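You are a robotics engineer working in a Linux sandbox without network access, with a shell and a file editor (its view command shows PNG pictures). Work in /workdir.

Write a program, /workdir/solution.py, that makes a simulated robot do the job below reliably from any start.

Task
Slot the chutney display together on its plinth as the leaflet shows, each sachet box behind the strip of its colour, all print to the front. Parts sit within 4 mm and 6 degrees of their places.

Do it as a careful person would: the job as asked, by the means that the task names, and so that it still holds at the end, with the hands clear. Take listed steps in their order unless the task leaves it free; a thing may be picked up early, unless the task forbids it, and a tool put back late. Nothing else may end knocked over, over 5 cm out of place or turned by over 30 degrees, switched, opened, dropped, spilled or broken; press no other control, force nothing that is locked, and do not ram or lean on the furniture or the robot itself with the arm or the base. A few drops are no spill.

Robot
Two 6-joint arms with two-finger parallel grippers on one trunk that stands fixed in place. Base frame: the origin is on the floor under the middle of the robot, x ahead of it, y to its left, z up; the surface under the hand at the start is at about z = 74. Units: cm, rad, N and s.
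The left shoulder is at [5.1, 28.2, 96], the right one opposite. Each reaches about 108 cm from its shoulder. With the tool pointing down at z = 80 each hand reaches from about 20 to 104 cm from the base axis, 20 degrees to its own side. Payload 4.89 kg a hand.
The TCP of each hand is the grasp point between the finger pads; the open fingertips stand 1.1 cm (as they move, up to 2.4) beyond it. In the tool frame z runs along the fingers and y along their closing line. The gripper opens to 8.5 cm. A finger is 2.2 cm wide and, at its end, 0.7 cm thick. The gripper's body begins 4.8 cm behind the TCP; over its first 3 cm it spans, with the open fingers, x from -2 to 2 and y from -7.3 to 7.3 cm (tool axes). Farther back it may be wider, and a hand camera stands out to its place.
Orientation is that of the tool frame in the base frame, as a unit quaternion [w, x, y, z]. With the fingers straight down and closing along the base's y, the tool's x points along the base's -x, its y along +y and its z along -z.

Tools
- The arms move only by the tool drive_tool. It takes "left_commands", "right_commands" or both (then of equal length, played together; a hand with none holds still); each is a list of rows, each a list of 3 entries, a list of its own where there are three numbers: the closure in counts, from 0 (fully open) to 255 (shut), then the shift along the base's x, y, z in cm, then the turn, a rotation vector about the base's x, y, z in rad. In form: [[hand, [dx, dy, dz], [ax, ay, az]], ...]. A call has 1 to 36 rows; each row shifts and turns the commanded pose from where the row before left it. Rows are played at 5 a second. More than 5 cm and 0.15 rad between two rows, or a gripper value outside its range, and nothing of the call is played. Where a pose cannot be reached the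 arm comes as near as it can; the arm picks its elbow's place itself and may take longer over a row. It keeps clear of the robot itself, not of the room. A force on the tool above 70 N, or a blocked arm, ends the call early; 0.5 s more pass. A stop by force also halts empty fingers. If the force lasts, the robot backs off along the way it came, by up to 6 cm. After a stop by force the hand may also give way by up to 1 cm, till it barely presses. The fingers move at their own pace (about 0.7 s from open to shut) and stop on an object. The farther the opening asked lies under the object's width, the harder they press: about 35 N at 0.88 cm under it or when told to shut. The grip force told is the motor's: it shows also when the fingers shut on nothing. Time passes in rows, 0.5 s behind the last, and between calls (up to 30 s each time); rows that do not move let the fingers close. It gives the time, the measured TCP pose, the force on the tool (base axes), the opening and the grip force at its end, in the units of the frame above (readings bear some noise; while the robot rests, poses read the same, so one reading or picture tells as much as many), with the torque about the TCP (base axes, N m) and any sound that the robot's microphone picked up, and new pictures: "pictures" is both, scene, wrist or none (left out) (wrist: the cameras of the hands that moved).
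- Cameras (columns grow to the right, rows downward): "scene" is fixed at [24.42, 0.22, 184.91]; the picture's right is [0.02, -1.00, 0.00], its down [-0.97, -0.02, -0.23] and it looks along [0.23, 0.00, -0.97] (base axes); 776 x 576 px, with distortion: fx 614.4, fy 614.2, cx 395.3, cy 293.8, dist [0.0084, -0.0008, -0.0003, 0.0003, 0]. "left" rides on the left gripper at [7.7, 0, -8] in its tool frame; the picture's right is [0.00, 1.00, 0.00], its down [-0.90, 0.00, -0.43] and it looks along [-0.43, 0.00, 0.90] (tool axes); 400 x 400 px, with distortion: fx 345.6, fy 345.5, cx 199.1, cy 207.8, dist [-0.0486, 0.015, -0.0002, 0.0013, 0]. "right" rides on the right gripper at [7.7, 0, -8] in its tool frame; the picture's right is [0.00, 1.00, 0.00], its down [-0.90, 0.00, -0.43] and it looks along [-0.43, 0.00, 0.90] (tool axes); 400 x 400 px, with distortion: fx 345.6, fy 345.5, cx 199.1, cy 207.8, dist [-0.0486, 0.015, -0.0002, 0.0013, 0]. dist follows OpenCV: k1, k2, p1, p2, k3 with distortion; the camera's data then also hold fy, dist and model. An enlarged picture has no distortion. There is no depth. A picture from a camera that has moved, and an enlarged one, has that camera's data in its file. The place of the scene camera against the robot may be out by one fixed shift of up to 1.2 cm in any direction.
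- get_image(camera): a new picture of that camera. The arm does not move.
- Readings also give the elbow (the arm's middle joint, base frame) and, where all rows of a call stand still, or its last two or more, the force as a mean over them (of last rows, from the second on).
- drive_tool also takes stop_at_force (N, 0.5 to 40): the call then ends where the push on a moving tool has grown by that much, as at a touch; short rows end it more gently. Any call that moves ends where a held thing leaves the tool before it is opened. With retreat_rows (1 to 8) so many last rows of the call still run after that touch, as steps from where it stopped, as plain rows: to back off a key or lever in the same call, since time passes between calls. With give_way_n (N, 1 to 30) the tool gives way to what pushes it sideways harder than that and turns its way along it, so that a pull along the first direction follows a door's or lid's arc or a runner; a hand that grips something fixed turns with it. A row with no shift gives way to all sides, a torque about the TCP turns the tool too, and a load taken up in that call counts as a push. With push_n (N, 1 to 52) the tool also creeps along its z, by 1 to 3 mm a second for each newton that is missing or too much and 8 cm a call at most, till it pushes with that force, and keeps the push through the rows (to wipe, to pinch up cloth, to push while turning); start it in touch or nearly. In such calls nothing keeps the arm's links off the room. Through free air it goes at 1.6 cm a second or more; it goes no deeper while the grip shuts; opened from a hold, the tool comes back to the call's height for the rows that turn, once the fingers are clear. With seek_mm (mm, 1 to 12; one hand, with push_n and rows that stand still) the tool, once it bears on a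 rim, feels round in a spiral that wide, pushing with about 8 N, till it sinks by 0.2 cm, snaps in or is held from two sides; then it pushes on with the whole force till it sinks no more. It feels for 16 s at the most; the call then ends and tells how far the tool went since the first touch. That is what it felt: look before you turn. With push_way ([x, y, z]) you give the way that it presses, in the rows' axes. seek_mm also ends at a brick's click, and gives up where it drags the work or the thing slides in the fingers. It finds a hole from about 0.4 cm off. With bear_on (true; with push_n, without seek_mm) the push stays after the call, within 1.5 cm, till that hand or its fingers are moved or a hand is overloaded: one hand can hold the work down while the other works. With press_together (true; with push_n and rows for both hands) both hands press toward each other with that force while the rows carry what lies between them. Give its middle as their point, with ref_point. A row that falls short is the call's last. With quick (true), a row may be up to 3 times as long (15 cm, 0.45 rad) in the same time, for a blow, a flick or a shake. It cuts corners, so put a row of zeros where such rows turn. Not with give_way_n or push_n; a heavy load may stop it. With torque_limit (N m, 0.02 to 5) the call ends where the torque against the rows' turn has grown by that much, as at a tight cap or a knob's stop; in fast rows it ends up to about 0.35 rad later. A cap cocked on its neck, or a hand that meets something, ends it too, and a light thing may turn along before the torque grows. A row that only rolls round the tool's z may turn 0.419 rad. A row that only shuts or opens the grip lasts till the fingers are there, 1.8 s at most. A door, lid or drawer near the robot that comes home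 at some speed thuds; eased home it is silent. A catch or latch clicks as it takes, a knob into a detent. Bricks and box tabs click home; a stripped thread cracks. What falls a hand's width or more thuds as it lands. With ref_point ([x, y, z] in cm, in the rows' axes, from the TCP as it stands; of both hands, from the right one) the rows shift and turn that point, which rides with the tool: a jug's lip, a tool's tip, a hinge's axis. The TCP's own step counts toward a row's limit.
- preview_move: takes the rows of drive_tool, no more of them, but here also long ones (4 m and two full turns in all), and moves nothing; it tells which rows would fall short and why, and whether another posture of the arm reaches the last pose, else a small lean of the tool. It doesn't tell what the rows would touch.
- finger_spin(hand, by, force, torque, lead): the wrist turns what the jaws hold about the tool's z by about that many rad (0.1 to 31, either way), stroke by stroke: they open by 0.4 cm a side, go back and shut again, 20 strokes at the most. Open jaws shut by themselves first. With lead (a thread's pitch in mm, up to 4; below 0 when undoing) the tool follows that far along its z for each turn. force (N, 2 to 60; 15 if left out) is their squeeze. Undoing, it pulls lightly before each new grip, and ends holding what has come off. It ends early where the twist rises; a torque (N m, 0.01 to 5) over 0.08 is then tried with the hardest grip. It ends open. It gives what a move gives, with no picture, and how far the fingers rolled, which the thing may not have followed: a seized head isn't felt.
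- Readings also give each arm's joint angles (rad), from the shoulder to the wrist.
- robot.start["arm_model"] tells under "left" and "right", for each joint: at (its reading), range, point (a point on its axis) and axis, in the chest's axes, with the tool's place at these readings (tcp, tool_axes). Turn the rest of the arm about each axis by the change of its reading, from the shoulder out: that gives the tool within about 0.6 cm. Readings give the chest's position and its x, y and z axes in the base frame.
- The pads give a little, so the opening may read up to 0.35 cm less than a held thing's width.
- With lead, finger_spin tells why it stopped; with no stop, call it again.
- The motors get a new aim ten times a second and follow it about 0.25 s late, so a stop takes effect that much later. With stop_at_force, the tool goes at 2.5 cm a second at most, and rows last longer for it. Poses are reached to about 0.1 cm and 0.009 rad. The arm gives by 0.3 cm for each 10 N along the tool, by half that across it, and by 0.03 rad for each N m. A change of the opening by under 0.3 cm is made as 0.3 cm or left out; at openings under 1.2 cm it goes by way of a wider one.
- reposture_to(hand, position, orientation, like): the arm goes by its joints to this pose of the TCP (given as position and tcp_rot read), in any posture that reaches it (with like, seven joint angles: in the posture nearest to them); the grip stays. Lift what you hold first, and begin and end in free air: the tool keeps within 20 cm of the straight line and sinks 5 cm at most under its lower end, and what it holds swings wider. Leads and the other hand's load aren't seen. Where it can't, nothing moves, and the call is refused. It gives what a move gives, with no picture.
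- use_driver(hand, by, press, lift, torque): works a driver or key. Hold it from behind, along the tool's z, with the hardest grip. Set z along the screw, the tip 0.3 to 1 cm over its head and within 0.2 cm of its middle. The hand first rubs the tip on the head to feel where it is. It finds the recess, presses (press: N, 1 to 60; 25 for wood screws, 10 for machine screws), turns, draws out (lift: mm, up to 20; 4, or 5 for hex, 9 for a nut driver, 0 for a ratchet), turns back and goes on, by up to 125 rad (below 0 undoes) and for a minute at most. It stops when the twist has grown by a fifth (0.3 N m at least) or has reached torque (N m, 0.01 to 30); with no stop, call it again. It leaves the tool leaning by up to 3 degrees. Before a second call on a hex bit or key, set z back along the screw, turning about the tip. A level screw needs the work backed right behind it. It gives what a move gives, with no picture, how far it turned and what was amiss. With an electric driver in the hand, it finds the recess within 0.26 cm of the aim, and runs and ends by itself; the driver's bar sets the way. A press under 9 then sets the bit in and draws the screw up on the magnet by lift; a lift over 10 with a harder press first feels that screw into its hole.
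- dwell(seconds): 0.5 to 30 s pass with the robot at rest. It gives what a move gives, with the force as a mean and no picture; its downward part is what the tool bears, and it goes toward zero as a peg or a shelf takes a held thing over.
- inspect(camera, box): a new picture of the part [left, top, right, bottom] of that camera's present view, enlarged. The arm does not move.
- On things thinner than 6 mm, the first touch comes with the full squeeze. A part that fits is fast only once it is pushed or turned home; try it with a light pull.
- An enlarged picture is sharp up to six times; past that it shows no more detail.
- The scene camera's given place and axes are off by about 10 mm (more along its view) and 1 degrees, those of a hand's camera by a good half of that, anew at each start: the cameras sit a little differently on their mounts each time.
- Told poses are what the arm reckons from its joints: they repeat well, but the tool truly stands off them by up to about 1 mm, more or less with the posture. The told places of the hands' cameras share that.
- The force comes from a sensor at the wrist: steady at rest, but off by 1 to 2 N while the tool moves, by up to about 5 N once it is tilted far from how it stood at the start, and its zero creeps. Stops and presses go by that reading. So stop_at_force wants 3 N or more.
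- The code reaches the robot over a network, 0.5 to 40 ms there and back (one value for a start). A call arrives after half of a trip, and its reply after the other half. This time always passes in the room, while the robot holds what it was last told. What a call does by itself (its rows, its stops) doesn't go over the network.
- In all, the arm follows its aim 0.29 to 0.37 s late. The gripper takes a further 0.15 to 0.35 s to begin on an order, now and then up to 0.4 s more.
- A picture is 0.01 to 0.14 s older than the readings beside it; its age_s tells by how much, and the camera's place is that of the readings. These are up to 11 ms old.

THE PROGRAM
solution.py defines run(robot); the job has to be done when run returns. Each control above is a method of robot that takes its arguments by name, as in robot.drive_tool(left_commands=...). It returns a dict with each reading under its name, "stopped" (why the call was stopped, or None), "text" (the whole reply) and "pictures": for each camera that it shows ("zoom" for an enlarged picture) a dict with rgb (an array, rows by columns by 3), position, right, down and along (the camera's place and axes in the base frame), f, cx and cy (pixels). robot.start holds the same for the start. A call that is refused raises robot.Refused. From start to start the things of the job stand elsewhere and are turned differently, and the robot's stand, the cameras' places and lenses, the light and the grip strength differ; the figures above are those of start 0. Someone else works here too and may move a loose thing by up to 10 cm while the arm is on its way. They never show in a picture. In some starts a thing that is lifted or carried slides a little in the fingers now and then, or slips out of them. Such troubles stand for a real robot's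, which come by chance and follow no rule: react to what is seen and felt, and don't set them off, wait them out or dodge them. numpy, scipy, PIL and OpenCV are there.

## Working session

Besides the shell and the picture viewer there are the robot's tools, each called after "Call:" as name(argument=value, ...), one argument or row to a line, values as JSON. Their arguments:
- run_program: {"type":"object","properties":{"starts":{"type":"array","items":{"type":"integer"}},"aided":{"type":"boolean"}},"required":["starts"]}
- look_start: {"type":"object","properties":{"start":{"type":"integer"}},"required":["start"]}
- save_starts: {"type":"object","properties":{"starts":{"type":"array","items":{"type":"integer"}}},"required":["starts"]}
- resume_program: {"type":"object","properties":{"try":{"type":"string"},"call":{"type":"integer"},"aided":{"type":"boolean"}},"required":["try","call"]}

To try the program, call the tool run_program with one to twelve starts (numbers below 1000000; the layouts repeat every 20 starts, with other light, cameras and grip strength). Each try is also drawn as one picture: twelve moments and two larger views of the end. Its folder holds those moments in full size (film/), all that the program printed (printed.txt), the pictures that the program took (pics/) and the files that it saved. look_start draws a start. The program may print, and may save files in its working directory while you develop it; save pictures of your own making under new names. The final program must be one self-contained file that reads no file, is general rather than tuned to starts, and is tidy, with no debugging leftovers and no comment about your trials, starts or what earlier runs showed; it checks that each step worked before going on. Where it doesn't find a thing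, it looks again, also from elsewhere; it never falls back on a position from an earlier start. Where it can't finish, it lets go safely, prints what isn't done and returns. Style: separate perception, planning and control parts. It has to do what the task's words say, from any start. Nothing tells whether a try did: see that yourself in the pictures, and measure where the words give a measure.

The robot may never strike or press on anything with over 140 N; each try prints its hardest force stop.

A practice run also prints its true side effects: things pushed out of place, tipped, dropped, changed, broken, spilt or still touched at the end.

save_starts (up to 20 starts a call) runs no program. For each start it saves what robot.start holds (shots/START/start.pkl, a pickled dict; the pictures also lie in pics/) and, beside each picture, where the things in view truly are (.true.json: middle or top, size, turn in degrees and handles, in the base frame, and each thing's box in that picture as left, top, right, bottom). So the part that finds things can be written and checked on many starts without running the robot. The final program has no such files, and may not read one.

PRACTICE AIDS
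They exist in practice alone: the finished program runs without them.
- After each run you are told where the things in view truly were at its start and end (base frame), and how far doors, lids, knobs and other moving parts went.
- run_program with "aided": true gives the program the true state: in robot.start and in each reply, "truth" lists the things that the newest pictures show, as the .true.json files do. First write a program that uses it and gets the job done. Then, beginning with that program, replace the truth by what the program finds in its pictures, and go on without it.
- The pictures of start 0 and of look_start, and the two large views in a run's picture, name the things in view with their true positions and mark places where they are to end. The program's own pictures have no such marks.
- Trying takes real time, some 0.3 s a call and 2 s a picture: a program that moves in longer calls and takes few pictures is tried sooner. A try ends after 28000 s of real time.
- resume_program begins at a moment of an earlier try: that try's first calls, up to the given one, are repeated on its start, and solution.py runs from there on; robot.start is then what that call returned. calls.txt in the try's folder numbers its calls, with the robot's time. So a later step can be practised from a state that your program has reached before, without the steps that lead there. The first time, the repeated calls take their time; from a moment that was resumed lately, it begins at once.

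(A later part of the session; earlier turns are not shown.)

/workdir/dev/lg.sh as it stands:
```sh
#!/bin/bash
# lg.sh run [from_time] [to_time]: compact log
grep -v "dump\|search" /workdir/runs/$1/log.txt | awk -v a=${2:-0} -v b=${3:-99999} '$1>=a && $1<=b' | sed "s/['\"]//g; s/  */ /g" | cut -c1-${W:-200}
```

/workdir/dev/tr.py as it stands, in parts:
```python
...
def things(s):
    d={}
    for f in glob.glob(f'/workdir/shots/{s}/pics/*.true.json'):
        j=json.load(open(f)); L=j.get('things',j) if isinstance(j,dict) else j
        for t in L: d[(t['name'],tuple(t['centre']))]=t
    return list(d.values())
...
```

```bash
cd /workdir && for r in 022_start0 022_start8 022_start9 022_start2; do echo == $r; t=$(grep "PLACED header" runs/$r/log.txt | awk '{print $1}'); W=130 dev/lg.sh $r $t | grep "feel \|seated\|stood\|PLACED f\|lowered" | head -15; done
```

```text
== 022_start0
 766 lowered flag 0.14 [-0.5, -0.3, 7.7] [-0.05, 0.03, -0.01]
 766 seated? [ 0.02 -0.02 0.12 | 0.26 -0.11 0.23]
 770 stood up [ 0.01 -0.15 0.14 | 0.34 0.13 0.23] [ 1.6 -0.9 3.3] [-0.13, -0.35, -0.03]
 776 PLACED flag [-0.06 -0.01 0.06 | 2.48 0.09 0.07]
 827 lowered flag 0.10 [-1.1, -0.5, 6.3] [-0.04, 0.05, 0.03]
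 827 seated? [ 0.02 0.01 0.11 | -0.06 -0.34 -0.20]
 831 stood up [ 0.01 -0.10 0.15 | 0.75 0.16 -0.12] [2.4 0.1 2.7] [-0.04, -0.41, 0.02]
 837 PLACED flag [-0.04 0.00 0.05 | 2.51 -0.03 0.06]
 888 lowered flag 0.14 [-0.6, -0.3, 7.1] [-0.04, 0.02, 0.0]
 888 seated? [-0.01 -0.00 0.13 | 0.37 -0.31 0.18]
 892 stood up [-0.01 -0.13 0.12 | 0.44 0.10 0.18] [2.2 0.2 3. ] [-0.06, -0.33, -0.02]
 898 PLACED flag [-0.10 0.01 0.07 | 2.51 0.06 -0.02]
 950 lowered flag 0.11 [-0.8, 0.3, 5.5] [-0.1, 0.04, 0.0]
 950 seated? [ 0.04 -0.00 0.10 | 0.00 0.28 -0.10]
 953 stood up [-0.03 -0.13 0.11 | 0.65 0.28 -0.10] [ 1.9 -0.4 2.6] [-0.09, -0.27, 0.02]
== 022_start8
 1015 lowered flag 0.08 [0.7, -1.0, 5.0] [0.14, 0.27, 0.0]
 1015 seated? [ 0.02 0.03 0.09 | 0.64 -0.31 0.01]
 1018 stood up [ 0.07 -0.03 0.09 | 1.05 -0.55 0.01] [ 2. -1.7 2.5] [0.11, 0.03, 0.0]
 1025 PLACED flag [ 0.11 0.06 0.07 | 2.33 -0.31 -0.01]
 1077 lowered flag 0.09 [1.1, -1.0, 5.8] [0.11, 0.3, 0.03]
 1077 seated? [ 0.02 0.02 0.10 | 0.44 -0.46 0.30]
 1080 stood up [ 0.04 -0.12 0.13 | 0.92 -0.12 -0.19] [ 3.4 -0.2 2.3] [0.28, -0.21, 0.03]
 1086 PLACED flag [ 0.08 0.06 0.07 | 2.65 -0.28 0.02]
 1138 lowered flag 0.10 [0.3, -0.9, 5.8] [0.09, 0.24, 0.02]
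 1138 seated? [-0.01 0.02 0.10 | 0.40 -0.23 -0.05]
 1142 stood up [-0.03 -0.09 0.10 | 0.88 0.10 -0.04] [ 2.8 -0.1 2.6] [0.21, -0.08, 0.01]
 1148 PLACED flag [ 0.08 0.05 0.07 | 2.72 -0.31 -0.01]
 1201 lowered flag 0.08 [0.6, -0.3, 5.2] [0.02, 0.25, 0.02]
 1201 seated? [ 0.02 -0.03 0.09 | 0.47 -0.10 0.28]
 1204 stood up [ 0.05 -0.01 0.09 | 1.12 -0.09 -0.21] [ 2.9 -0.8 2.6] [0.05, -0.05, 0.02]
== 022_start9
 803 lowered flag 0.09 [-0.8, -0.6, 6.0] [0.02, 0.05, -0.01]
 803 seated? [-0.01 0.03 0.10 | 0.04 0.08 -0.14]
 807 stood up [-0.01 -0.15 0.12 | 0.30 0.30 -0.14] [ 2.4 -0.2 1.6] [0.27, -0.28, -0.01]
 813 PLACED flag [ 0.03 0.06 0.07 | 2.23 -0.20 0.22]
 866 lowered flag 1.91 [-0.7, -1.1, 1.4] [0.02, -0.1, 0.0]
 871 feel [ 0.03 -0.19 -1.83]
 871 seated? [ 0.03 0.04 0.12 | -0.40 0.22 -0.01]
 875 stood up [-0.19 -0.11 0.15 | 0.27 0.67 -0.10] [ 2. -1.2 2.5] [-0.03, -0.38, -0.03]
 881 PLACED flag [ 0.02 0.05 0.07 | 2.27 -0.18 0.22]
 936 lowered flag 0.09 [-0.1, -0.5, 5.1] [0.07, 0.01, 0.0]
 936 seated? [ 0.08 -0.02 0.09 | -0.41 0.63 -0.22]
 940 stood up [-0.01 -0.08 0.15 | 0.31 0.34 -0.23] [ 2.9 -1.4 1.5] [-0.03, -0.35, 0.0]
 946 PLACED flag [ 0.02 0.05 0.06 | 2.60 -0.08 0.13]
 1000 lowered flag 0.08 [-0.5, -0.8, 7.2] [0.06, 0.08, 0.0]
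 1000 seated? [ 0.06 0.02 0.13 | -0.50 0.05 0.23]
== 022_start2
 877 lowered flag 1.94 [1.4, 0.2, 0.0] [-0.07, 0.17, 0.01]
 883 feel [ 0.1 -0.23 -1.84]
 883 seated? [ 0.22 -0.02 0.14 | -0.83 0.20 -0.19]
 894 lowered flag 1.98 [1.5, 0.8, 0.4] [-0.18, 0.18, 0.02]
 900 feel [ 0.1 -0.18 -1.84]
 902 seated? [ 0.17 -0.01 0.14 | -1.29 -0.14 -0.21]
 907 stood up [-0.29 -0.18 0.14 | -0.31 1.29 -0.06] [2.3 0.5 0.1] [-0.12, 0.07, 0.02]
 913 PLACED flag [ 0.22 0.00 0.07 | 0.45 1.73 0.13]
 968 lowered flag 0.10 [1.2, 0.3, 5.9] [-0.11, 0.29, 0.01]
 968 seated? [ 0.17 0.00 0.16 | -0.56 0.27 -0.02]
 972 stood up [-0.26 -0.16 0.17 | 0.29 1.20 -0.13] [ 2.1 0.4 -0.4] [-0.12, 0.09, -0.02]
 978 PLACED flag [ 0.17 0.03 0.07 | 1.12 1.91 0.02]
 1032 lowered flag 1.91 [1.8, 0.3, 0.9] [-0.12, 0.17, 0.02]
 1037 feel [ 0.08 -0.11 -1.83]
 1037 seated? [ 0.19 -0.03 0.15 | -0.09 1.25 -0.18]
```

```bash
cd /workdir && cat dev/tr.py; python3 - <<'E'
import sys; sys.path.insert(0,'dev')
from tr import *
for l in range(20):
    T=things(l)
    L = T if isinstance(T,list) else list(T.values())
    f=[t for t in L if 'flag' in t['name']]
    print(l,[(t['name'],t['centre'],t.get('tilt'),t['yaw']) for t in f])
print([t for t in L if 'flag' in t['name']])
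E
ls runs/022_start2 | head -20 | tr '\n' ' '; ls runs/022_start2 | tail -8; for r in 022_start2 022_start7 022_start9; do W=130 dev/lg.sh $r | tail -9 | grep -v support; done
```

```text
from util import *
def things(s):
    d={}
    for f in glob.glob(f'/workdir/shots/{s}/pics/*.true.json'):
        j=json.load(open(f)); L=j.get('things',j) if isinstance(j,dict) else j
        for t in L: d[(t['name'],tuple(t['centre']))]=t
    return list(d.values())
def body(t,shape):
    return Body(shape,'x',Joint(upright(*t['centre'],t['yaw']*D2R)@pose(-shape.centre)))
if __name__=='__main__':
  for s in range(20):
    L=things(s); tr=[body(t,TREAD) for t in L if t['name']=='display tread']; bx=[body(t,BOX) for t in L if 'sachet' in t['name']]
    b=max(tr,key=lambda b:b.centre[0]); row=[]
    for op,aside,up in ((5.9,0,0),(5.5,0,0),(5.3,0,0),(5.3,0.1,0.15),(5.2,0.1,0.25)):
        best=-1
        for end in (1,-1):
            for sg in (1,-1):
                tool=raised(b.pose@pose((0,aside*sg,0))@grip_pose(TREADS,end),up)
                best=max(best,room_for_hand(tool,op,bx))
        row.append(best)
    m=min(bx,key=lambda x:np.linalg.norm(x.centre-b.centre))
    print(s,len(tr),np.array(row),apply(inverse(b.pose),m.centre)[:2],'%.0f'%np.degrees(wrap(2*(yaw_of(m.pose)-yaw_of(b.pose)))/2))
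0 [('star flag', [60.8, -35.6, 85.2], 3, -88.0)]
1 [('star flag', [69.6, -44.6, 85.2], 3, -88.0)]
2 [('star flag', [65.6, -42.7, 85.2], 3, -115.0)]
3 [('star flag', [62.2, -41.4, 85.2], 3, -77.0)]
4 [('star flag', [66.6, -35.4, 85.2], 3, -100.0)]
5 [('star flag', [67.2, -45.7, 85.2], 3, -75.0)]
6 [('star flag', [51.0, -51.4, 85.2], 3, -88.0), ('flag foot', [51.6, -51.4, 75.5], 0, -88.0)]
7 [('star flag', [69.8, -32.0, 85.2], 3, -93.0), ('flag foot', [70.4, -32.0, 75.5], 0, -93.0)]
8 [('star flag', [70.7, -41.2, 85.2], 3, -107.0), ('flag foot', [71.3, -41.3, 75.5], 0, -107.0)]
9 [('star flag', [69.3, -44.4, 85.2], 3, -81.0), ('flag foot', [69.8, -44.3, 75.5], 0, -81.0)]
10 [('star flag', [68.1, -40.5, 85.2], 3, -103.0), ('flag foot', [68.6, -40.6, 75.5], 0, -103.0)]
11 [('star flag', [74.8, -30.1, 85.2], 3, -77.0)]
12 [('star flag', [72.6, -40.0, 85.2], 3, -55.0)]
13 [('star flag', [62.1, -40.6, 85.2], 3, -77.0)]
14 [('star flag', [72.3, -30.4, 85.2], 3, -68.0)]
15 [('star flag', [68.5, -45.3, 85.2], 3, -76.0)]
16 [('star flag', [64.5, -46.4, 85.2], 3, -104.0), ('flag foot', [65.1, -46.6, 75.5], 0, -104.0)]
17 [('star flag', [63.7, -39.8, 85.2], 3, -88.0), ('flag foot', [64.3, -39.8, 75.5], 0, -88.0)]
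18 [('star flag', [75.2, -35.8, 85.2], 3, -89.0)]
19 [('star flag', [62.7, -49.1, 85.2], 3, -78.0)]
[{'name': 'star flag', 'centre': [62.7, -49.1, 85.2], 'size': [6.8, 1.1, 21.4], 'yaw': -78.0, 'tilt': 3, 'foot_top_z': [74.5, 95.9]}]
calls.txt d001.jpg d002.jpg d003.jpg d004.jpg d005.jpg d006.jpg d007.jpg d008.jpg d009.jpg d010.jpg d011.jpg d012.jpg d013.jpg d014.jpg d015.jpg d016.jpg d017.jpg d018.jpg d019.jpg d112.jpg
d113.jpg
film
film.png
log.txt
pics
printed.txt
solution.py
 1122 NOTE not borne out
 1124 hypotheses [0.71 0.75 0.75 0.75 0.4 0.36]
 1124 display 0.88 cover 0.73 ERR rel [-0. -0.07 0.1 ] yaw 0.1 tilt 0 plinth [-0.04 -0.04 -0.04] print None
 1124 seated? [ 0.23 -0.00 0.14 | 0.38 -1.03 0.06]
 1128 stood up [-0.03 -0.15 0.15 | 0.27 -0.47 -0.02] [ 2.8 -1. 2.9] [-0.29, 0.02, -0.02]
 1134 display 0.87 cover 0.90 ERR rel [ 0.08 -0.07 0. ] yaw 0.1 tilt 1 plinth [-0. -0.04 -0.02] print (0.0, np.True_)
 1134 PLACED flag [ 0.26 0.02 0.05 | 1.07 -0.74 0.14]
 1089 feel [ 0.14 -0.09 -1.8 ]
 1089 hypotheses [0.77 0.77 0.78 0.78 0.42 0.42]
 1089 display 0.89 cover 0.90 ERR rel [0.09 0.01 0.07] yaw 0.0 tilt 1 plinth [-0.03 -0.07 -0.03] print None
 1089 seated? [ 0.07 0.03 0.13 | 0.48 0.03 0.01]
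 1093 stood up [-0.20 -0.07 0.15 | 0.86 0.62 0.01] [ 0.6 -0.3 1.7] [-0.15, -0.09, 0.0]
 1099 display 0.89 cover 0.95 ERR rel [-0.01 0.06 0.02] yaw -0.0 tilt 1 plinth [-0.03 -0.06 -0.05] print (0.05793650793650794, np.
 1099 PLACED flag [ 0.08 0.05 0.08 | 1.36 -0.40 0.01]
 1129 hypotheses [0.77 0.76 0.74 0.77 0.33 0.51]
 1129 display 0.91 cover 0.82 ERR rel [-0.02 -0.04 0.09] yaw -0.0 tilt 1 plinth [ 0.01 0.02 -0.02] print None
 1129 seated? [ 0.10 0.01 0.12 | -0.18 0.38 -0.03]
 1134 right stopped: stopped in row 4 (right hand): the force on the tool changed by as muc [55.58, -18.63, 92.64] [0.5, -0.4, -0.
 1134 stood up [-0.13 -0.14 0.10 | 0.32 0.52 -0.03] [ 0.5 -0.4 -0.2] [0.02, -0.14, -0.01]
 1140 display 0.91 cover 0.94 ERR rel [ 0.03 -0.07 0.01] yaw 0.2 tilt 1 plinth [0.03 0.01 0.03] print (0.09047619047619047, np.Tru
 1140 PLACED flag [ 0.04 0.02 0.05 | 0.94 -0.21 0.20]
```

View /workdir/runs/022_start0/film.png

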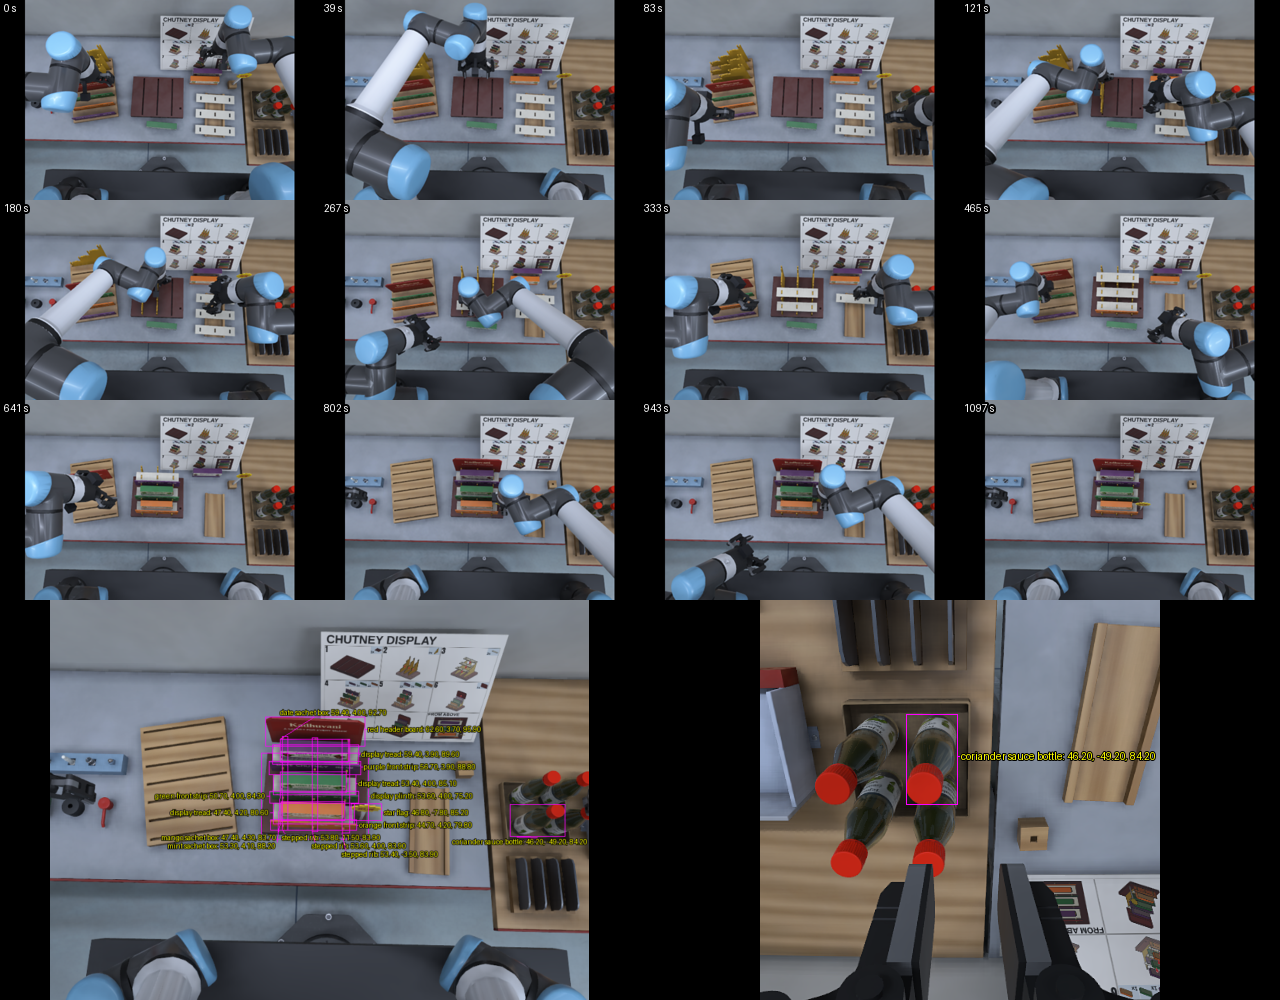

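```bash
cd /workdir && W=160 dev/lg.sh 022_start1 345 376 | grep -v "  support"; echo; W=160 dev/lg.sh 022_start7 150 200 | grep -v "support"; echo; W=160 dev/lg.sh 022_start8 100 140 | grep -v "support"
```

```text
 346 support [1.00/94/1.00, 1.00/12/1.00, 0.98/166/1.00, 0.98/103/1.00]
 346 grasp cream [ 59.1 -33.9 75.59] yaw 93.5 tilt 0.4 opening 5.4 room 0.38 [-86.47 0.19 -5.39]
 352 gripped 4.56 18.8 [-0.3, 0.1, 0.2]
 354 lifted True [-0.1 0.4 -0.5] 4.56
 365 right stopped: stopped in row 12 (right hand): the force on the tool changed by as mu [64.74, -5.0, 95.18] [-0.5, 0.1, 0.0] 4.56
 365 hypotheses [0.59 0.58 0.59 0.58 0.29 0.42]
 365 support [0.58/75, 0.97/76, 0.78/124, 0.79/15] slip [ 0.13 0.00 -0.02 | 0.85 -0.60 0.07] plinth [ 0.01 -0.00 0.02 | -0.01 0.00 -0.00] view [ 0.04 0.06 -0.16
 365 display 0.80 cover 0.90 ERR rel [-0.09 -0.06 -0.09] yaw -0.0 tilt 1 plinth [ 0.02 -0.11 0.08] print None
 365 NOTE not borne out
 367 hypotheses [0.74 0.74 0.74 0.74 0.74 0.61]
 367 support [0.73/76, 0.94/77, 0.89/116, 0.83/15] slip [ 0.13 0.00 -0.07 | 1.27 -0.57 0.08] plinth [ 0.00 -0.01 0.01 | -0.00 0.00 -0.00] view [ 0.04 0.05 -0.15
 367 display 0.83 cover 0.98 ERR rel [-0.08 -0.05 -0.03] yaw -0.0 tilt 1 plinth [ 0.02 -0.09 0.06] print None
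 367 line up top tread [ 0.17 0.17 1.87 | 1.15 0.56 -0.02] ribs [-0.04 0. 0.03]
 369 right stopped: stopped in row 3 (right hand): the force on the tool changed by as muc [64.71, -4.94, 95.18] [-0.5, -0.1, -0.2] 4.56
 369 hypotheses [0.69 0.69 0.68 0.69 0.67 0.52]
 369 support [0.67/70, 0.93/74, 0.91/118, 0.83/15] slip [ 0.11 0.01 -0.10 | 2.33 -0.76 0.02] plinth [ 0.00 0.01 0.02 | -0.00 0.00 -0.00] view [ 0.05 0.03 -0.14 
 369 display 0.83 cover 0.99 ERR rel [-0.16 -0.07 -0.11] yaw -0.0 tilt 1 plinth [ 0.03 -0.1 0.08] print None
 369 line up top tread [ 0.08 0.15 1.89 | 1.89 0.43 -0.03] ribs [-0.03 0.01 0.05]
 370 right stopped: stopped in row 3 (right hand): the force on the tool changed by as muc [64.7, -4.98, 94.9] [-0.5, 0.0, -0.3] 4.56
 370 hypotheses [0.64 0.63 0.67 0.63 0.64 0.45]
 370 support [0.70/71, 0.91/71, 0.89/116, 0.83/15] slip [ 0.10 0.01 -0.20 | 3.14 -0.87 -0.02] plinth [-0.02 0.02 -0.00 | -0.00 0.00 0.00] view [ 0.07 0.02 -0.13
 370 display 0.82 cover 1.00 ERR rel [-0.12 -0.07 -0.2 ] yaw 0.0 tilt 1 plinth [ 0.05 -0.08 0.07] print None
 370 line up top tread [ 0.14 0.15 1.70 | 2.70 0.55 -0.01] ribs [-0.06 -0.01 0.04]
 372 right stopped: stopped in row 3 (right hand): the force on the tool changed by as muc [64.72, -4.91, 94.8] [-0.9, -0.3, -0.4] 4.49
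 372 hypotheses [0.56 0.57 0.56 0.57 0.57 0.58]
 372 support [0.65/66, 0.77/55, 0.87/113, 0.68/15] slip [ 0.16 0.01 -0.39 | 4.77 -1.27 0.26] plinth [-0.00 -0.01 -0.02 | -0.01 -0.00 0.01] view [ 0.05 0.04 -0.1
 372 display 0.82 cover 0.98 ERR rel [-0.13 -0.02 -0.08] yaw -0.4 tilt 1 plinth [ 0.04 -0.08 0.05] print None
 372 line up top tread [ 0.13 0.20 1.82 | 2.72 0.59 -0.40] ribs [-0.06 -0. 0.04]
 374 right stopped: stopped in row 6 (right hand): the held thing left the tool; the comma [64.6, -4.84, 93.04] [-0.8, 0.1, 0.2] 3.16
 374 SETBACK top tread it slipped out of the fingers
 374 at [(left, array([ 53.25, 11.68, 112.74]), 8.52), (right, array([64.6 , -4.84, 93.04]), 3.16)]

 154 grasp gold [65.86 42.8 83.94] yaw -93.9 tilt 0.1 opening 2.7 room 0.66 [-93.85 0.04 -0.12]
 160 gripped 0.53 30.0 [0.1, -0.4, 0.5]
 163 lifted True [ 0.1 -0.2 -1. ] 0.49
 165 left stopped: stopped in row 8 (left hand): the held thing left the tool; the comman [65.5, 38.85, 110.42] [0.4, -0.4, 0.0] 0.0
 165 SETBACK middle rib it slipped out of the fingers
 165 at [(left, array([ 65.5 , 38.85, 110.42]), 0.0), (right, array([ 51.44, -6.54, 104.02]), 8.5)]
 177 inspect gold [70.9 42.47 83.89] yaw -93.7 tilt 0.2 True 1 1
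 183 grasp gold [70.86 42.49 83.95] yaw -93.8 tilt 0.2 opening 2.7 room 3.31 [-93.8 0.04 -0.16]
 190 gripped 0.53 29.3 [-0.2, -0.4, 0.8]
 192 lifted True [ 0. -0.4 -0.5] 0.53

 104 grasp gold [73.73 30.27 83.96] yaw -86.4 tilt 0.1 opening 2.7 room 0.66 [-86.4 0.04 -0.13]
 111 gripped 0.47 39.7 [-0.4, 0.0, 0.8]
 113 lifted True [-0.6 0.2 -0.7] 0.47
 114 left stopped: stopped in row 4 (left hand): the held thing left the tool; the comman [73.91, 26.97, 100.45] [-0.4, -0.1, -0.9] 0.0
 114 SETBACK left rib it slipped out of the fingers
 114 at [(left, array([ 73.91, 26.97, 100.45]), 0.0), (right, array([ 57.16, -15.25, 104.08]), 8.53)]
 126 inspect gold [78.71 30.6 83.92] yaw -86.3 tilt 0.2 True 2 2
 132 grasp gold [78.71 30.58 83.96] yaw -86.4 tilt 0.1 opening 2.7 room 0.62 [-86.4 0.08 -0.06]
 139 gripped 0.47 39.7 [-0.7, 0.3, 0.8]
```

```bash
cd /workdir && W=200 dev/lg.sh 022_start7 280 400 | grep -v "display"
```

```text
 286 lowered right rib 0.01 [0.4, -0.4, 1.6] [0.01, 0.13, 0.03]
 286 support [0.92/157, 0.94/81, 0.88/157, 0.57/41] slip [-0.05 0.01 0.13 | 0.18 0.28 -0.19] plinth [-0.01 0.01 0.00 | 0.00 0.01 0.01] view [-0.06 0.05 -0.01 | 
 286 seated? [-0.07 0.03 0.00 | 0.05 -0.02 0.07]
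 291 support [0.90/209, 0.97/133, 0.85/152, 0.49/58] slip [-0.03 0.04 0.01 | -0.06 -0.01 0.06] plinth [ 0.00 -0.00 -0.00 | -0.00 0.00 0.04] view [-0.09 0.05 -0.03 | 
 291 PLACED right rib [-0.03 0.04 0.01 | -0.06 -0.01 0.06]
 300 support [0.96/163/1.00, 0.76/129/1.00]
 300 inspect cream [ 41.74 -21.77 75.57] yaw 104.2 tilt 0.0 True 2 2
 307 support [0.96/163/1.00, 1.00/53/1.00, 0.76/129/1.00, 1.00/97/1.00]
 307 grasp cream [ 41.76 -21.73 75.53] yaw 104.2 tilt 0.2 opening 5.9 room 1.82 [-75.83 -0.18 -0.07]
 312 gripped 4.55 17.5 [0.0, 0.2, 0.4]
 315 lifted True [ 0.4 0.1 -0.9] 4.55
 328 right stopped: stopped in row 26 (right hand): the force on the tool changed by as mu [54.32, 16.27, 86.54] [-0.7, 0.0, 0.7] 4.55
 328 support [0.97/120, 0.93/65, 0.85/202, 0.80/36] slip [ 0.03 0.01 -0.02 | 0.18 0.01 -0.17] plinth [-0.02 -0.11 -0.07 | -0.00 0.01 -0.07] view [-0.07 -0.11 -0.04 | 
 328 line up lowest tread [ 0.03 0.19 2.37 | 0.41 -0.10 0.31] ribs [-0.01 0.02 -0.02]
 329 right stopped: stopped in row 3 (right hand): the force on the tool changed by as muc [54.32, 16.27, 86.49] [0.0, 0.3, 0.9] 4.55
 329 support [0.94/117, 1.00/66, 0.86/203, 0.76/34] slip [ 0.03 0.02 -0.04 | 0.70 0.01 -0.10] plinth [-0.00 0.02 -0.00 | -0.01 0.01 -0.01] view [-0.05 -0.11 -0.04 | 
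 329 line up lowest tread [ 0.03 0.17 2.34 | 0.93 -0.11 0.25] ribs [-0. 0.02 -0.02]
 330 right stopped: stopped in row 3 (right hand): the force on the tool changed by as muc [54.33, 16.29, 86.49] [0.2, 0.3, 1.6] 4.55
 330 support [0.97/120, 0.98/65, 0.85/202, 0.82/37] slip [ 0.02 0.01 -0.02 | 0.65 -0.02 -0.13] plinth [-0.01 0.00 -0.02 | -0.00 0.01 0.01] view [-0.06 -0.11 -0.03 | 
 330 line up lowest tread [ 0.01 0.18 2.35 | 0.89 -0.09 0.27] ribs [-0.01 0.02 -0.02]
 332 right stopped: stopped in row 3 (right hand): the force on the tool changed by as muc [54.3, 16.26, 86.47] [-0.3, -0.1, 0.2] 4.55
 332 support [0.97/120, 0.98/65, 0.84/200, 0.72/34] slip [ 0.01 0.01 -0.03 | 1.01 0.12 -0.12] plinth [ 0.00 -0.00 -0.00 | -0.01 0.01 -0.02] view [-0.04 -0.12 -0.03 | 
 332 line up lowest tread [ 0.03 0.18 2.34 | 1.49 -0.14 0.28] ribs [-0. 0.01 -0.02]
 333 right stopped: stopped in row 3 (right hand): the force on the tool changed by as muc [54.31, 16.29, 86.48] [0.3, 0.3, 1.5] 4.55
 333 support [0.95/118, 0.98/65, 0.86/204, 0.76/34] slip [-0.01 0.01 -0.05 | 1.09 0.05 0.03] plinth [-0.01 0.01 0.00 | -0.01 0.01 -0.01] view [-0.03 -0.11 -0.03 | 
 333 line up lowest tread [ 0.01 0.16 2.36 | 0.92 -0.11 0.30] ribs [-0.02 0.01 -0.03]
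 334 right stopped: stopped in row 3 (right hand): the force on the tool changed by as muc [54.31, 16.24, 86.44] [-0.4, 0.3, 0.5] 4.55
 334 SETBACK lowest tread it could not be lined up with its place
 334 at [(left, array([ 41.12, 31.7 , 103.65]), 8.5), (right, array([54.31, 16.24, 86.44]), 4.55)]
 354 put down 0 0.09 [-0.2 0.6 4. ]
 365 support [0.96/163/1.00, 0.75/128/1.00]
 365 inspect cream [ 41.83 -21.68 75.58] yaw 104.1 tilt 0.0 True 2 2
 372 support [0.96/163/1.00, 0.95/52/1.00, 0.75/128/1.00, 0.99/96/1.00]
 372 grasp cream [ 41.85 -21.65 75.53] yaw 104.1 tilt 0.2 opening 5.9 room 1.73 [-75.94 -0.19 -0.07]
 378 gripped 4.55 17.2 [0.3, -0.1, 0.4]
 380 lifted True [ 0. 0.3 -1.1] 4.55
 394 support [0.96/121, 0.98/62, 0.86/197, 0.57/24] slip [ 0.39 -0.00 0.07 | -0.55 -10.88 0.22] plinth [ 0.00 -0.04 0.03 | -0.00 0.00 0.09] view [-0.08 -0.12 -0.06 | 
 394 line up lowest tread [-0.01 0.03 -0.41 | 0.37 10.47 -0.21] ribs [-0.01 0.02 -0.02]
 395 support [0.94/107, 0.98/62, 0.89/208, 0.67/29] slip [ 0.41 -0.01 0.10 | -0.58 -10.79 0.21] plinth [ 0.05 0.01 -0.01 | -0.00 0.00 0.01] view [-0.10 -0.09 -0.03 | 
 395 line up lowest tread [-0.05 0.04 0.09 | 1.07 -0.23 0.60] ribs [-0.01 0.01 0.02]
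```

```bash
cd /workdir && grep -v "display" runs/022_start2/log.txt | awk '$1>=530 && $1<=555' | cut -c1-200 | sed "s/['\"]//g"; echo;  grep -v "xx" runs/022_start8/log.txt | awk '$1>=845 && $1<=880' | sed "s/['\"]//g; s/  */ /g" | cut -c1-130
```

```text
  542    dump 43 refit
  542    support [0.00/0/0.00, 0.96/123/1.00]
  542 inspect green [59.82 27.85 77.56] yaw 95.5 tilt 0.4 False 1 2
  542 search: missing []
  542 SETBACK green strip it was no longer where it had been seen
  542    at [(left, array([ 54.44,  27.33, 100.66]), 8.48), (right, array([ 41.21, -20.14, 107.83]), 8.53)]
  545    dump 44 refit
  545    support [0.00/0/0.00, 0.99/110/1.00]
  545 inspect green [54.82 27.51 77.51] yaw -84.4 tilt 0.4 True 1 2
  545    print (0.3515873015873016, np.True_)
  551    dump 45 refit
  551    support [0.00/0/0.00, 0.00/0/0.00, 0.99/110/1.00, 1.00/48/0.98]
  551 grasp green [54.82 27.51 77.51] yaw -84.5 tilt 0.1 opening 2.7 room 2.08 [-84.46  -0.03  -0.14]

 854 feel [ 0.17 -0.03 -0.01]
 854 NOTE again
 856 hypotheses [0.7 0.75 0.74 0.75 0.18 0.71]
 856 dump 77 measure
 856 support [0.82/143, 0.81/61, 0.74/70, 0.86/38] slip [ 0.06 -0.01 0.03 | 0.94 0.27 0.07] plinth [ 0.05 0.03 -0.06 | -0.00 -0.01
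 856 display 0.78 cover 0.80 ERR rel [-0.07 -0.01 0.01] yaw -0.0 tilt 1 plinth [-0.04 -0.04 -0.19] print (0.2561436672967864, np.T
 856 line up header [-0.36 0.53 -0.47 | 0.52 0.08 -0.03] ribs [-0.01 0.01 0.02]
 859 hypotheses [0.71 0.71 0.71 0.73 0.16 0.69]
 859 dump 78 measure
 859 support [0.81/140, 0.44/33, 0.78/73, 0.59/27] slip [ 0.02 -0.00 -0.02 | 0.79 0.11 0.11] plinth [-0.01 0.02 -0.00 | -0.03 -0.0
 859 display 0.79 cover 0.80 ERR rel [ 0.08 -0.08 0.09] yaw -0.1 tilt 2 plinth [-0.02 -0.03 -0.19] print (0.2574162679425837, np.T
 859 line up header [ 0.06 0.05 0.12 | 0.69 -0.07 -0.10] ribs [-0.04 -0.01 -0.01]
 868 lowered header 0.09 [-0.5, 0.5, 3.1] [-0.12, -0.12, -0.03]
 868 dump 79 measure
 868 support [0.82/96, 0.83/62, 0.84/78, 0.55/22] slip [ 0.08 -0.03 0.19 | 1.21 -1.12 0.04] plinth [-0.05 0.05 0.03 | -0.01 -0.00 
 868 display 0.79 cover 0.82 ERR rel [ 0.17 -0.16 -0.18] yaw -0.1 tilt 1 plinth [ 0.03 0.02 -0.16] print (0.2725450901803607, np.T
 868 seated? [ 0.26 -0.25 -0.14 | -0.12 -1.23 -0.08]
 868 NOTE again
 872 hypotheses [0.53 0.5 0.5 0.5 0.18 0.6 ]
 872 dump 80 measure
 872 support [0.64/109, 0.81/67, 0.80/75, 0.74/34] slip [ 0.09 -0.01 -0.18 | 1.23 -1.23 0.05] plinth [ 0.03 -0.03 -0.03 | -0.02 -0
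 872 display 0.79 cover 0.67 ERR rel [ 0.13 -0.16 0.27] yaw -0.1 tilt 1 plinth [ 0. -0.01 -0.19] print (0.259047619047619, np.True
 872 NOTE not borne out
 872 hypotheses [0.5 0.52 0.52 0.52 0.16 0.57]
 872 dump 81 measure
 872 support [0.60/105, 0.97/70, 0.87/81, 0.72/34] slip [ 0.11 -0.02 0.16 | 1.20 -1.44 -0.03] plinth [ 0.02 -0.01 -0.02 | -0.02 -0
 872 display 0.79 cover 0.69 ERR rel [ 0.13 -0.17 -0.09] yaw 0.0 tilt 1 plinth [ 0.02 -0. -0.17] print (0.2429481346678799, np.Tru
 872 NOTE not borne out
 875 hypotheses [0.51 0.51 0.52 0.51 0.51 0.52]
 875 dump 82 measure
 875 support [0.56/89, 0.89/73, 0.46/42, 0.71/34] slip [-0.30 -0.01 -0.14 | 1.28 0.99 0.19] plinth [ 0.04 0.00 -0.02 | -0.01 -0.00
 875 display 0.75 cover 0.71 ERR rel [ 0.29 -0.19 0.22] yaw -0.1 tilt 1 plinth [ 0.03 -0.02 -0.18] print (0.24715261958997722, np.
 875 NOTE not borne out
 875 SETBACK header it could not be made out in the hand
 875 at [(left, array([ 73.27, -2.81, 106.6 ]), 0.47), (right, array([ 64.96, -25.9 , 114.77]), 8.53)]
```

```bash
cd /workdir && W=150 dev/lg.sh 022_start2 490 545 | grep -v "display\|support"; W=150 dev/lg.sh 022_start8 815 854 | grep -v "support"; python3 -c "
import cv2,numpy as np
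a=[cv2.imread('runs/022_start8/d%03d.jpg'%k) for k in (79,80)]
cv2.imwrite('/tmp/a.jpg',np.vstack(a))"
```

```text
 490 left stopped: stopped in row 8 (left hand): the force on the tool changed by as much [69.74, 28.76, 87.95] [0.3, -0.3, 0.5] 0.47
 490 put down 0 1.33 [ 0.3 -0.3 0.5]
 496 left stopped: stopped in row 9 (left hand): the force on the tool changed by as much [64.67, 28.37, 87.98] [0.9, 0.4, 1.4] 0.47
 496 put down 0 1.36 [0.9 0.4 1.4]
 501 left stopped: stopped in row 9 (left hand): the force on the tool changed by as much [64.86, 28.28, 88.0] [0.4, 0.0, 1.1] 0.47
 501 put down 0.1 1.38 [0.4 0. 1.1]
 505 left stopped: stopped in row 8 (left hand): the force on the tool changed by as much [64.77, 28.26, 88.0] [1.1, 0.3, 1.8] 0.47
 505 put down -0.1 1.38 [1.1 0.3 1.8]
 510 left stopped: stopped in row 8 (left hand): the force on the tool changed by as much [64.97, 28.29, 88.0] [-0.1, 0.1, 1.0] 0.47
 510 put down 0.2 1.38 [-0.1 0.1 1. ]
 514 left stopped: stopped in row 8 (left hand): the force on the tool changed by as much [64.61, 28.31, 88.0] [1.8, 0.1, 2.0] 0.47
 514 put down -0.2 1.38 [1.8 0.1 2. ]
 520 left stopped: stopped in row 9 (left hand): the force on the tool changed by as much [65.13, 28.38, 88.02] [-1.1, -0.6, 1.4] 0.52
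 520 put down 0.3 1.40 [-1.1 -0.6 1.4]
 525 left stopped: stopped in row 8 (left hand): the force on the tool changed by as much [64.45, 28.44, 88.04] [1.0, -0.1, 1.0] 0.47
 525 put down -0.3 1.42 [ 1. -0.1 1. ]
 529 left stopped: stopped in row 7 (left hand): the force on the tool changed by as much [64.79, 28.31, 88.04] [0.3, -0.4, 0.5] 0.47
 529 put down 0 1.42 [ 0.3 -0.4 0.5]
 542 inspect green [59.82 27.85 77.56] yaw 95.5 tilt 0.4 False 1 2
 542 SETBACK green strip it was no longer where it had been seen
 542 at [(left, array([ 54.44, 27.33, 100.66]), 8.48), (right, array([ 41.21, -20.14, 107.83]), 8.53)]
 545 inspect green [54.82 27.51 77.51] yaw -84.4 tilt 0.4 True 1 2
 545 print (0.3515873015873016, np.True_)
 827 feel [ 0.19 0. -0.01]
 827 NOTE again
 829 hypotheses [0.69 0.67 0.67 0.68 0.16 0.65]
 829 display 0.78 cover 0.81 ERR rel [ 0.1 -0.15 0.04] yaw 0.1 tilt 0 plinth [ 0.03 0.01 -0.13] print (0.2521408182683159, np.True_)
 829 line up header [ 0.35 0.07 -0.34 | -0.72 0.24 0.05] ribs [-0.02 -0.01 -0.03]
 837 left stopped: stopped in row 14 (left hand): the force on the tool changed by as muc [73.3, -2.45, 103.34] [-1.7, 0.4, 1.9] 0.47
 837 lowered header 2.07 [-1.7, 0.4, 1.9] [-0.03, 0.05, 0.04]
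 854 feel [ 0.17 -0.03 -0.01]
 854 NOTE again
```

View /tmp/a.jpg

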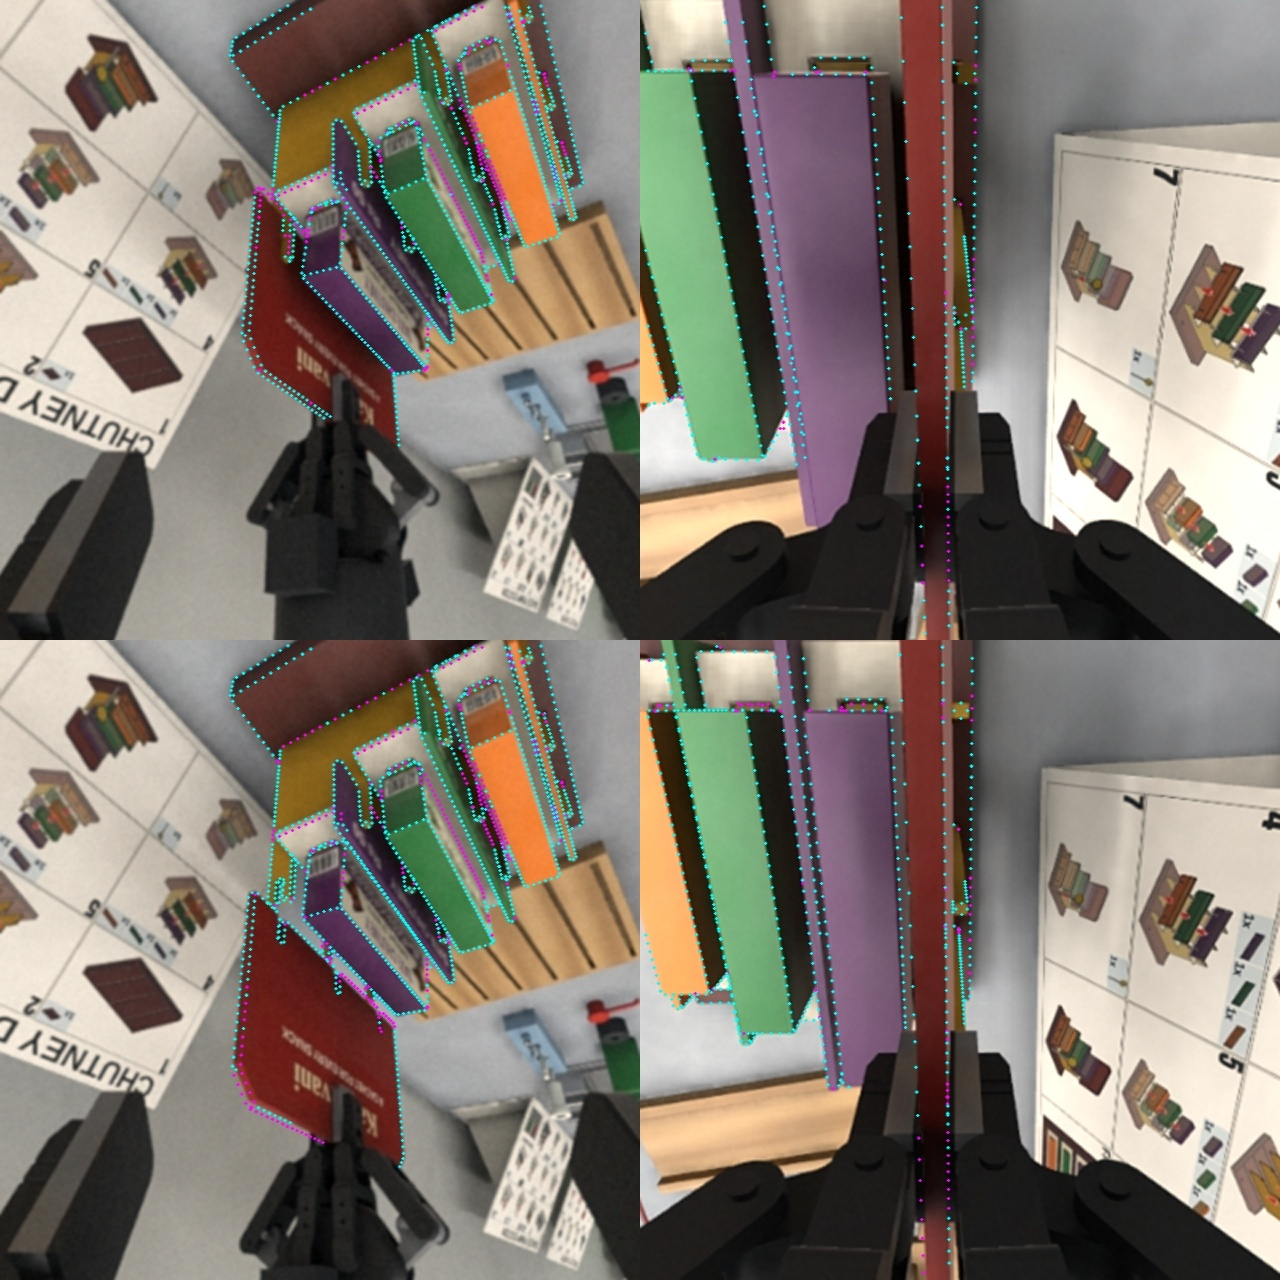

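```bash
cd /workdir && W=150 dev/lg.sh 022_start2 395 492 | grep -v "display\|support"; grep "dump" runs/022_start2/log.txt | awk '$1>=455 && $1<=600' | tr '\n' ';' | sed 's/  */ /g'; python3 -c "
import cv2,numpy as np
a=[cv2.imread('runs/022_start2/d%03d.jpg'%k) for k in (41,43,44)]
cv2.imwrite('/tmp/a.jpg',cv2.resize(np.hstack(a),None,fx=.75,fy=.75))"
```

```text
 400 gripped 0.52 23.3 [-0.2, 0.0, 0.1]
 402 lifted True [-0.3 -0.3 -0.7] 0.52
 414 hypotheses [0.38 0.39 0.39 0.39 0.27 0.4 ]
 414 NOTE not borne out
 416 hypotheses [0.43 0.43 0.43 0.43 0.51 0.54]
 416 NOTE not borne out
 418 hypotheses [0.44 0.36 0.36 0.36 0.36 0.36]
 418 line up orange strip [-0.08 -0.08 -0.06 | -0.00 0.02 0.05] ribs [-0.01 -0.03 -0.02]
 426 lowered orange strip 0.06 [-0.8, 0.3, 5.3] [0.03, 0.03, 0.02]
 426 hypotheses [0.53 0.44 0.44 0.44 0.44 0.44]
 426 seated? [ 0.02 0.02 0.06 | -0.03 -0.05 0.00]
 431 PLACED orange strip [ 0.04 0.01 0.07 | -0.01 -0.11 -0.02]
 438 inspect red [64.83 28.44 80.99] yaw -84.4 tilt 0.2 True 2 2
 438 print (0.28809523809523807, np.True_)
 445 grasp red [64.82 28.33 81.02] yaw -84.4 tilt 0.1 opening 2.7 room 4.59 [-84.43 -0.07 -0.1 ]
 451 gripped 0.47 22.6 [-0.2, 0.1, 0.5]
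 453 lifted True [ 0.1 -0.2 -1.2] 0.47
 456 left stopped: stopped in row 10 (left hand): the force on the tool changed by as muc [68.23, 28.72, 89.33] [1.0, 0.3, 2.1] 0.47
 457 left stopped: stopped in row 5 (left hand): the force on the tool changed by as much [68.76, 28.75, 89.32] [-0.3, 0.2, 1.3] 0.47
 457 put down 0 2.70 [-0.3 0.2 1.3]
 458 left stopped: stopped in row 4 (left hand): the force on the tool changed by as much [69.35, 28.78, 89.3] [0.0, -0.2, 0.1] 0.47
 460 left stopped: stopped in row 5 (left hand): the force on the tool changed by as much [70.08, 28.87, 89.26] [0.0, 0.0, -0.4] 0.47
 460 put down 0.1 2.64 [ 0. 0. -0.4]
 464 left stopped: stopped in row 9 (left hand): the force on the tool changed by as much [69.83, 28.85, 87.91] [0.8, -0.2, 0.7] 0.47
 464 put down -0.1 1.29 [ 0.8 -0.2 0.7]
 469 left stopped: stopped in row 10 (left hand): the force on the tool changed by as muc [70.36, 28.91, 87.93] [-1.2, 0.0, 1.3] 0.47
 469 put down 0.2 1.32 [-1.2 0. 1.3]
 474 left stopped: stopped in row 9 (left hand): the force on the tool changed by as much [69.6, 28.76, 87.96] [1.3, 0.2, 1.2] 0.47
 474 put down -0.2 1.34 [1.3 0.2 1.2]
 479 left stopped: stopped in row 9 (left hand): the force on the tool changed by as much [70.17, 28.93, 87.93] [-1.1, -0.3, 1.2] 0.52
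 479 put down 0.3 1.31 [-1.1 -0.3 1.2]
 484 left stopped: stopped in row 9 (left hand): the force on the tool changed by as much [69.32, 28.78, 87.97] [1.2, 0.4, 0.7] 0.47
 484 put down -0.3 1.35 [1.2 0.4 0.7]
 490 left stopped: stopped in row 8 (left hand): the force on the tool changed by as much [69.74, 28.76, 87.95] [0.3, -0.3, 0.5] 0.47
 490 put down 0 1.33 [ 0.3 -0.3 0.5]
 542 dump 43 refit; 545 dump 44 refit; 551 dump 45 refit; 569 dump 46 measure; 576 dump 47 measure; 581 dump 48 measure; 593 dump 49 refit; 595 dump 50 refit;
```

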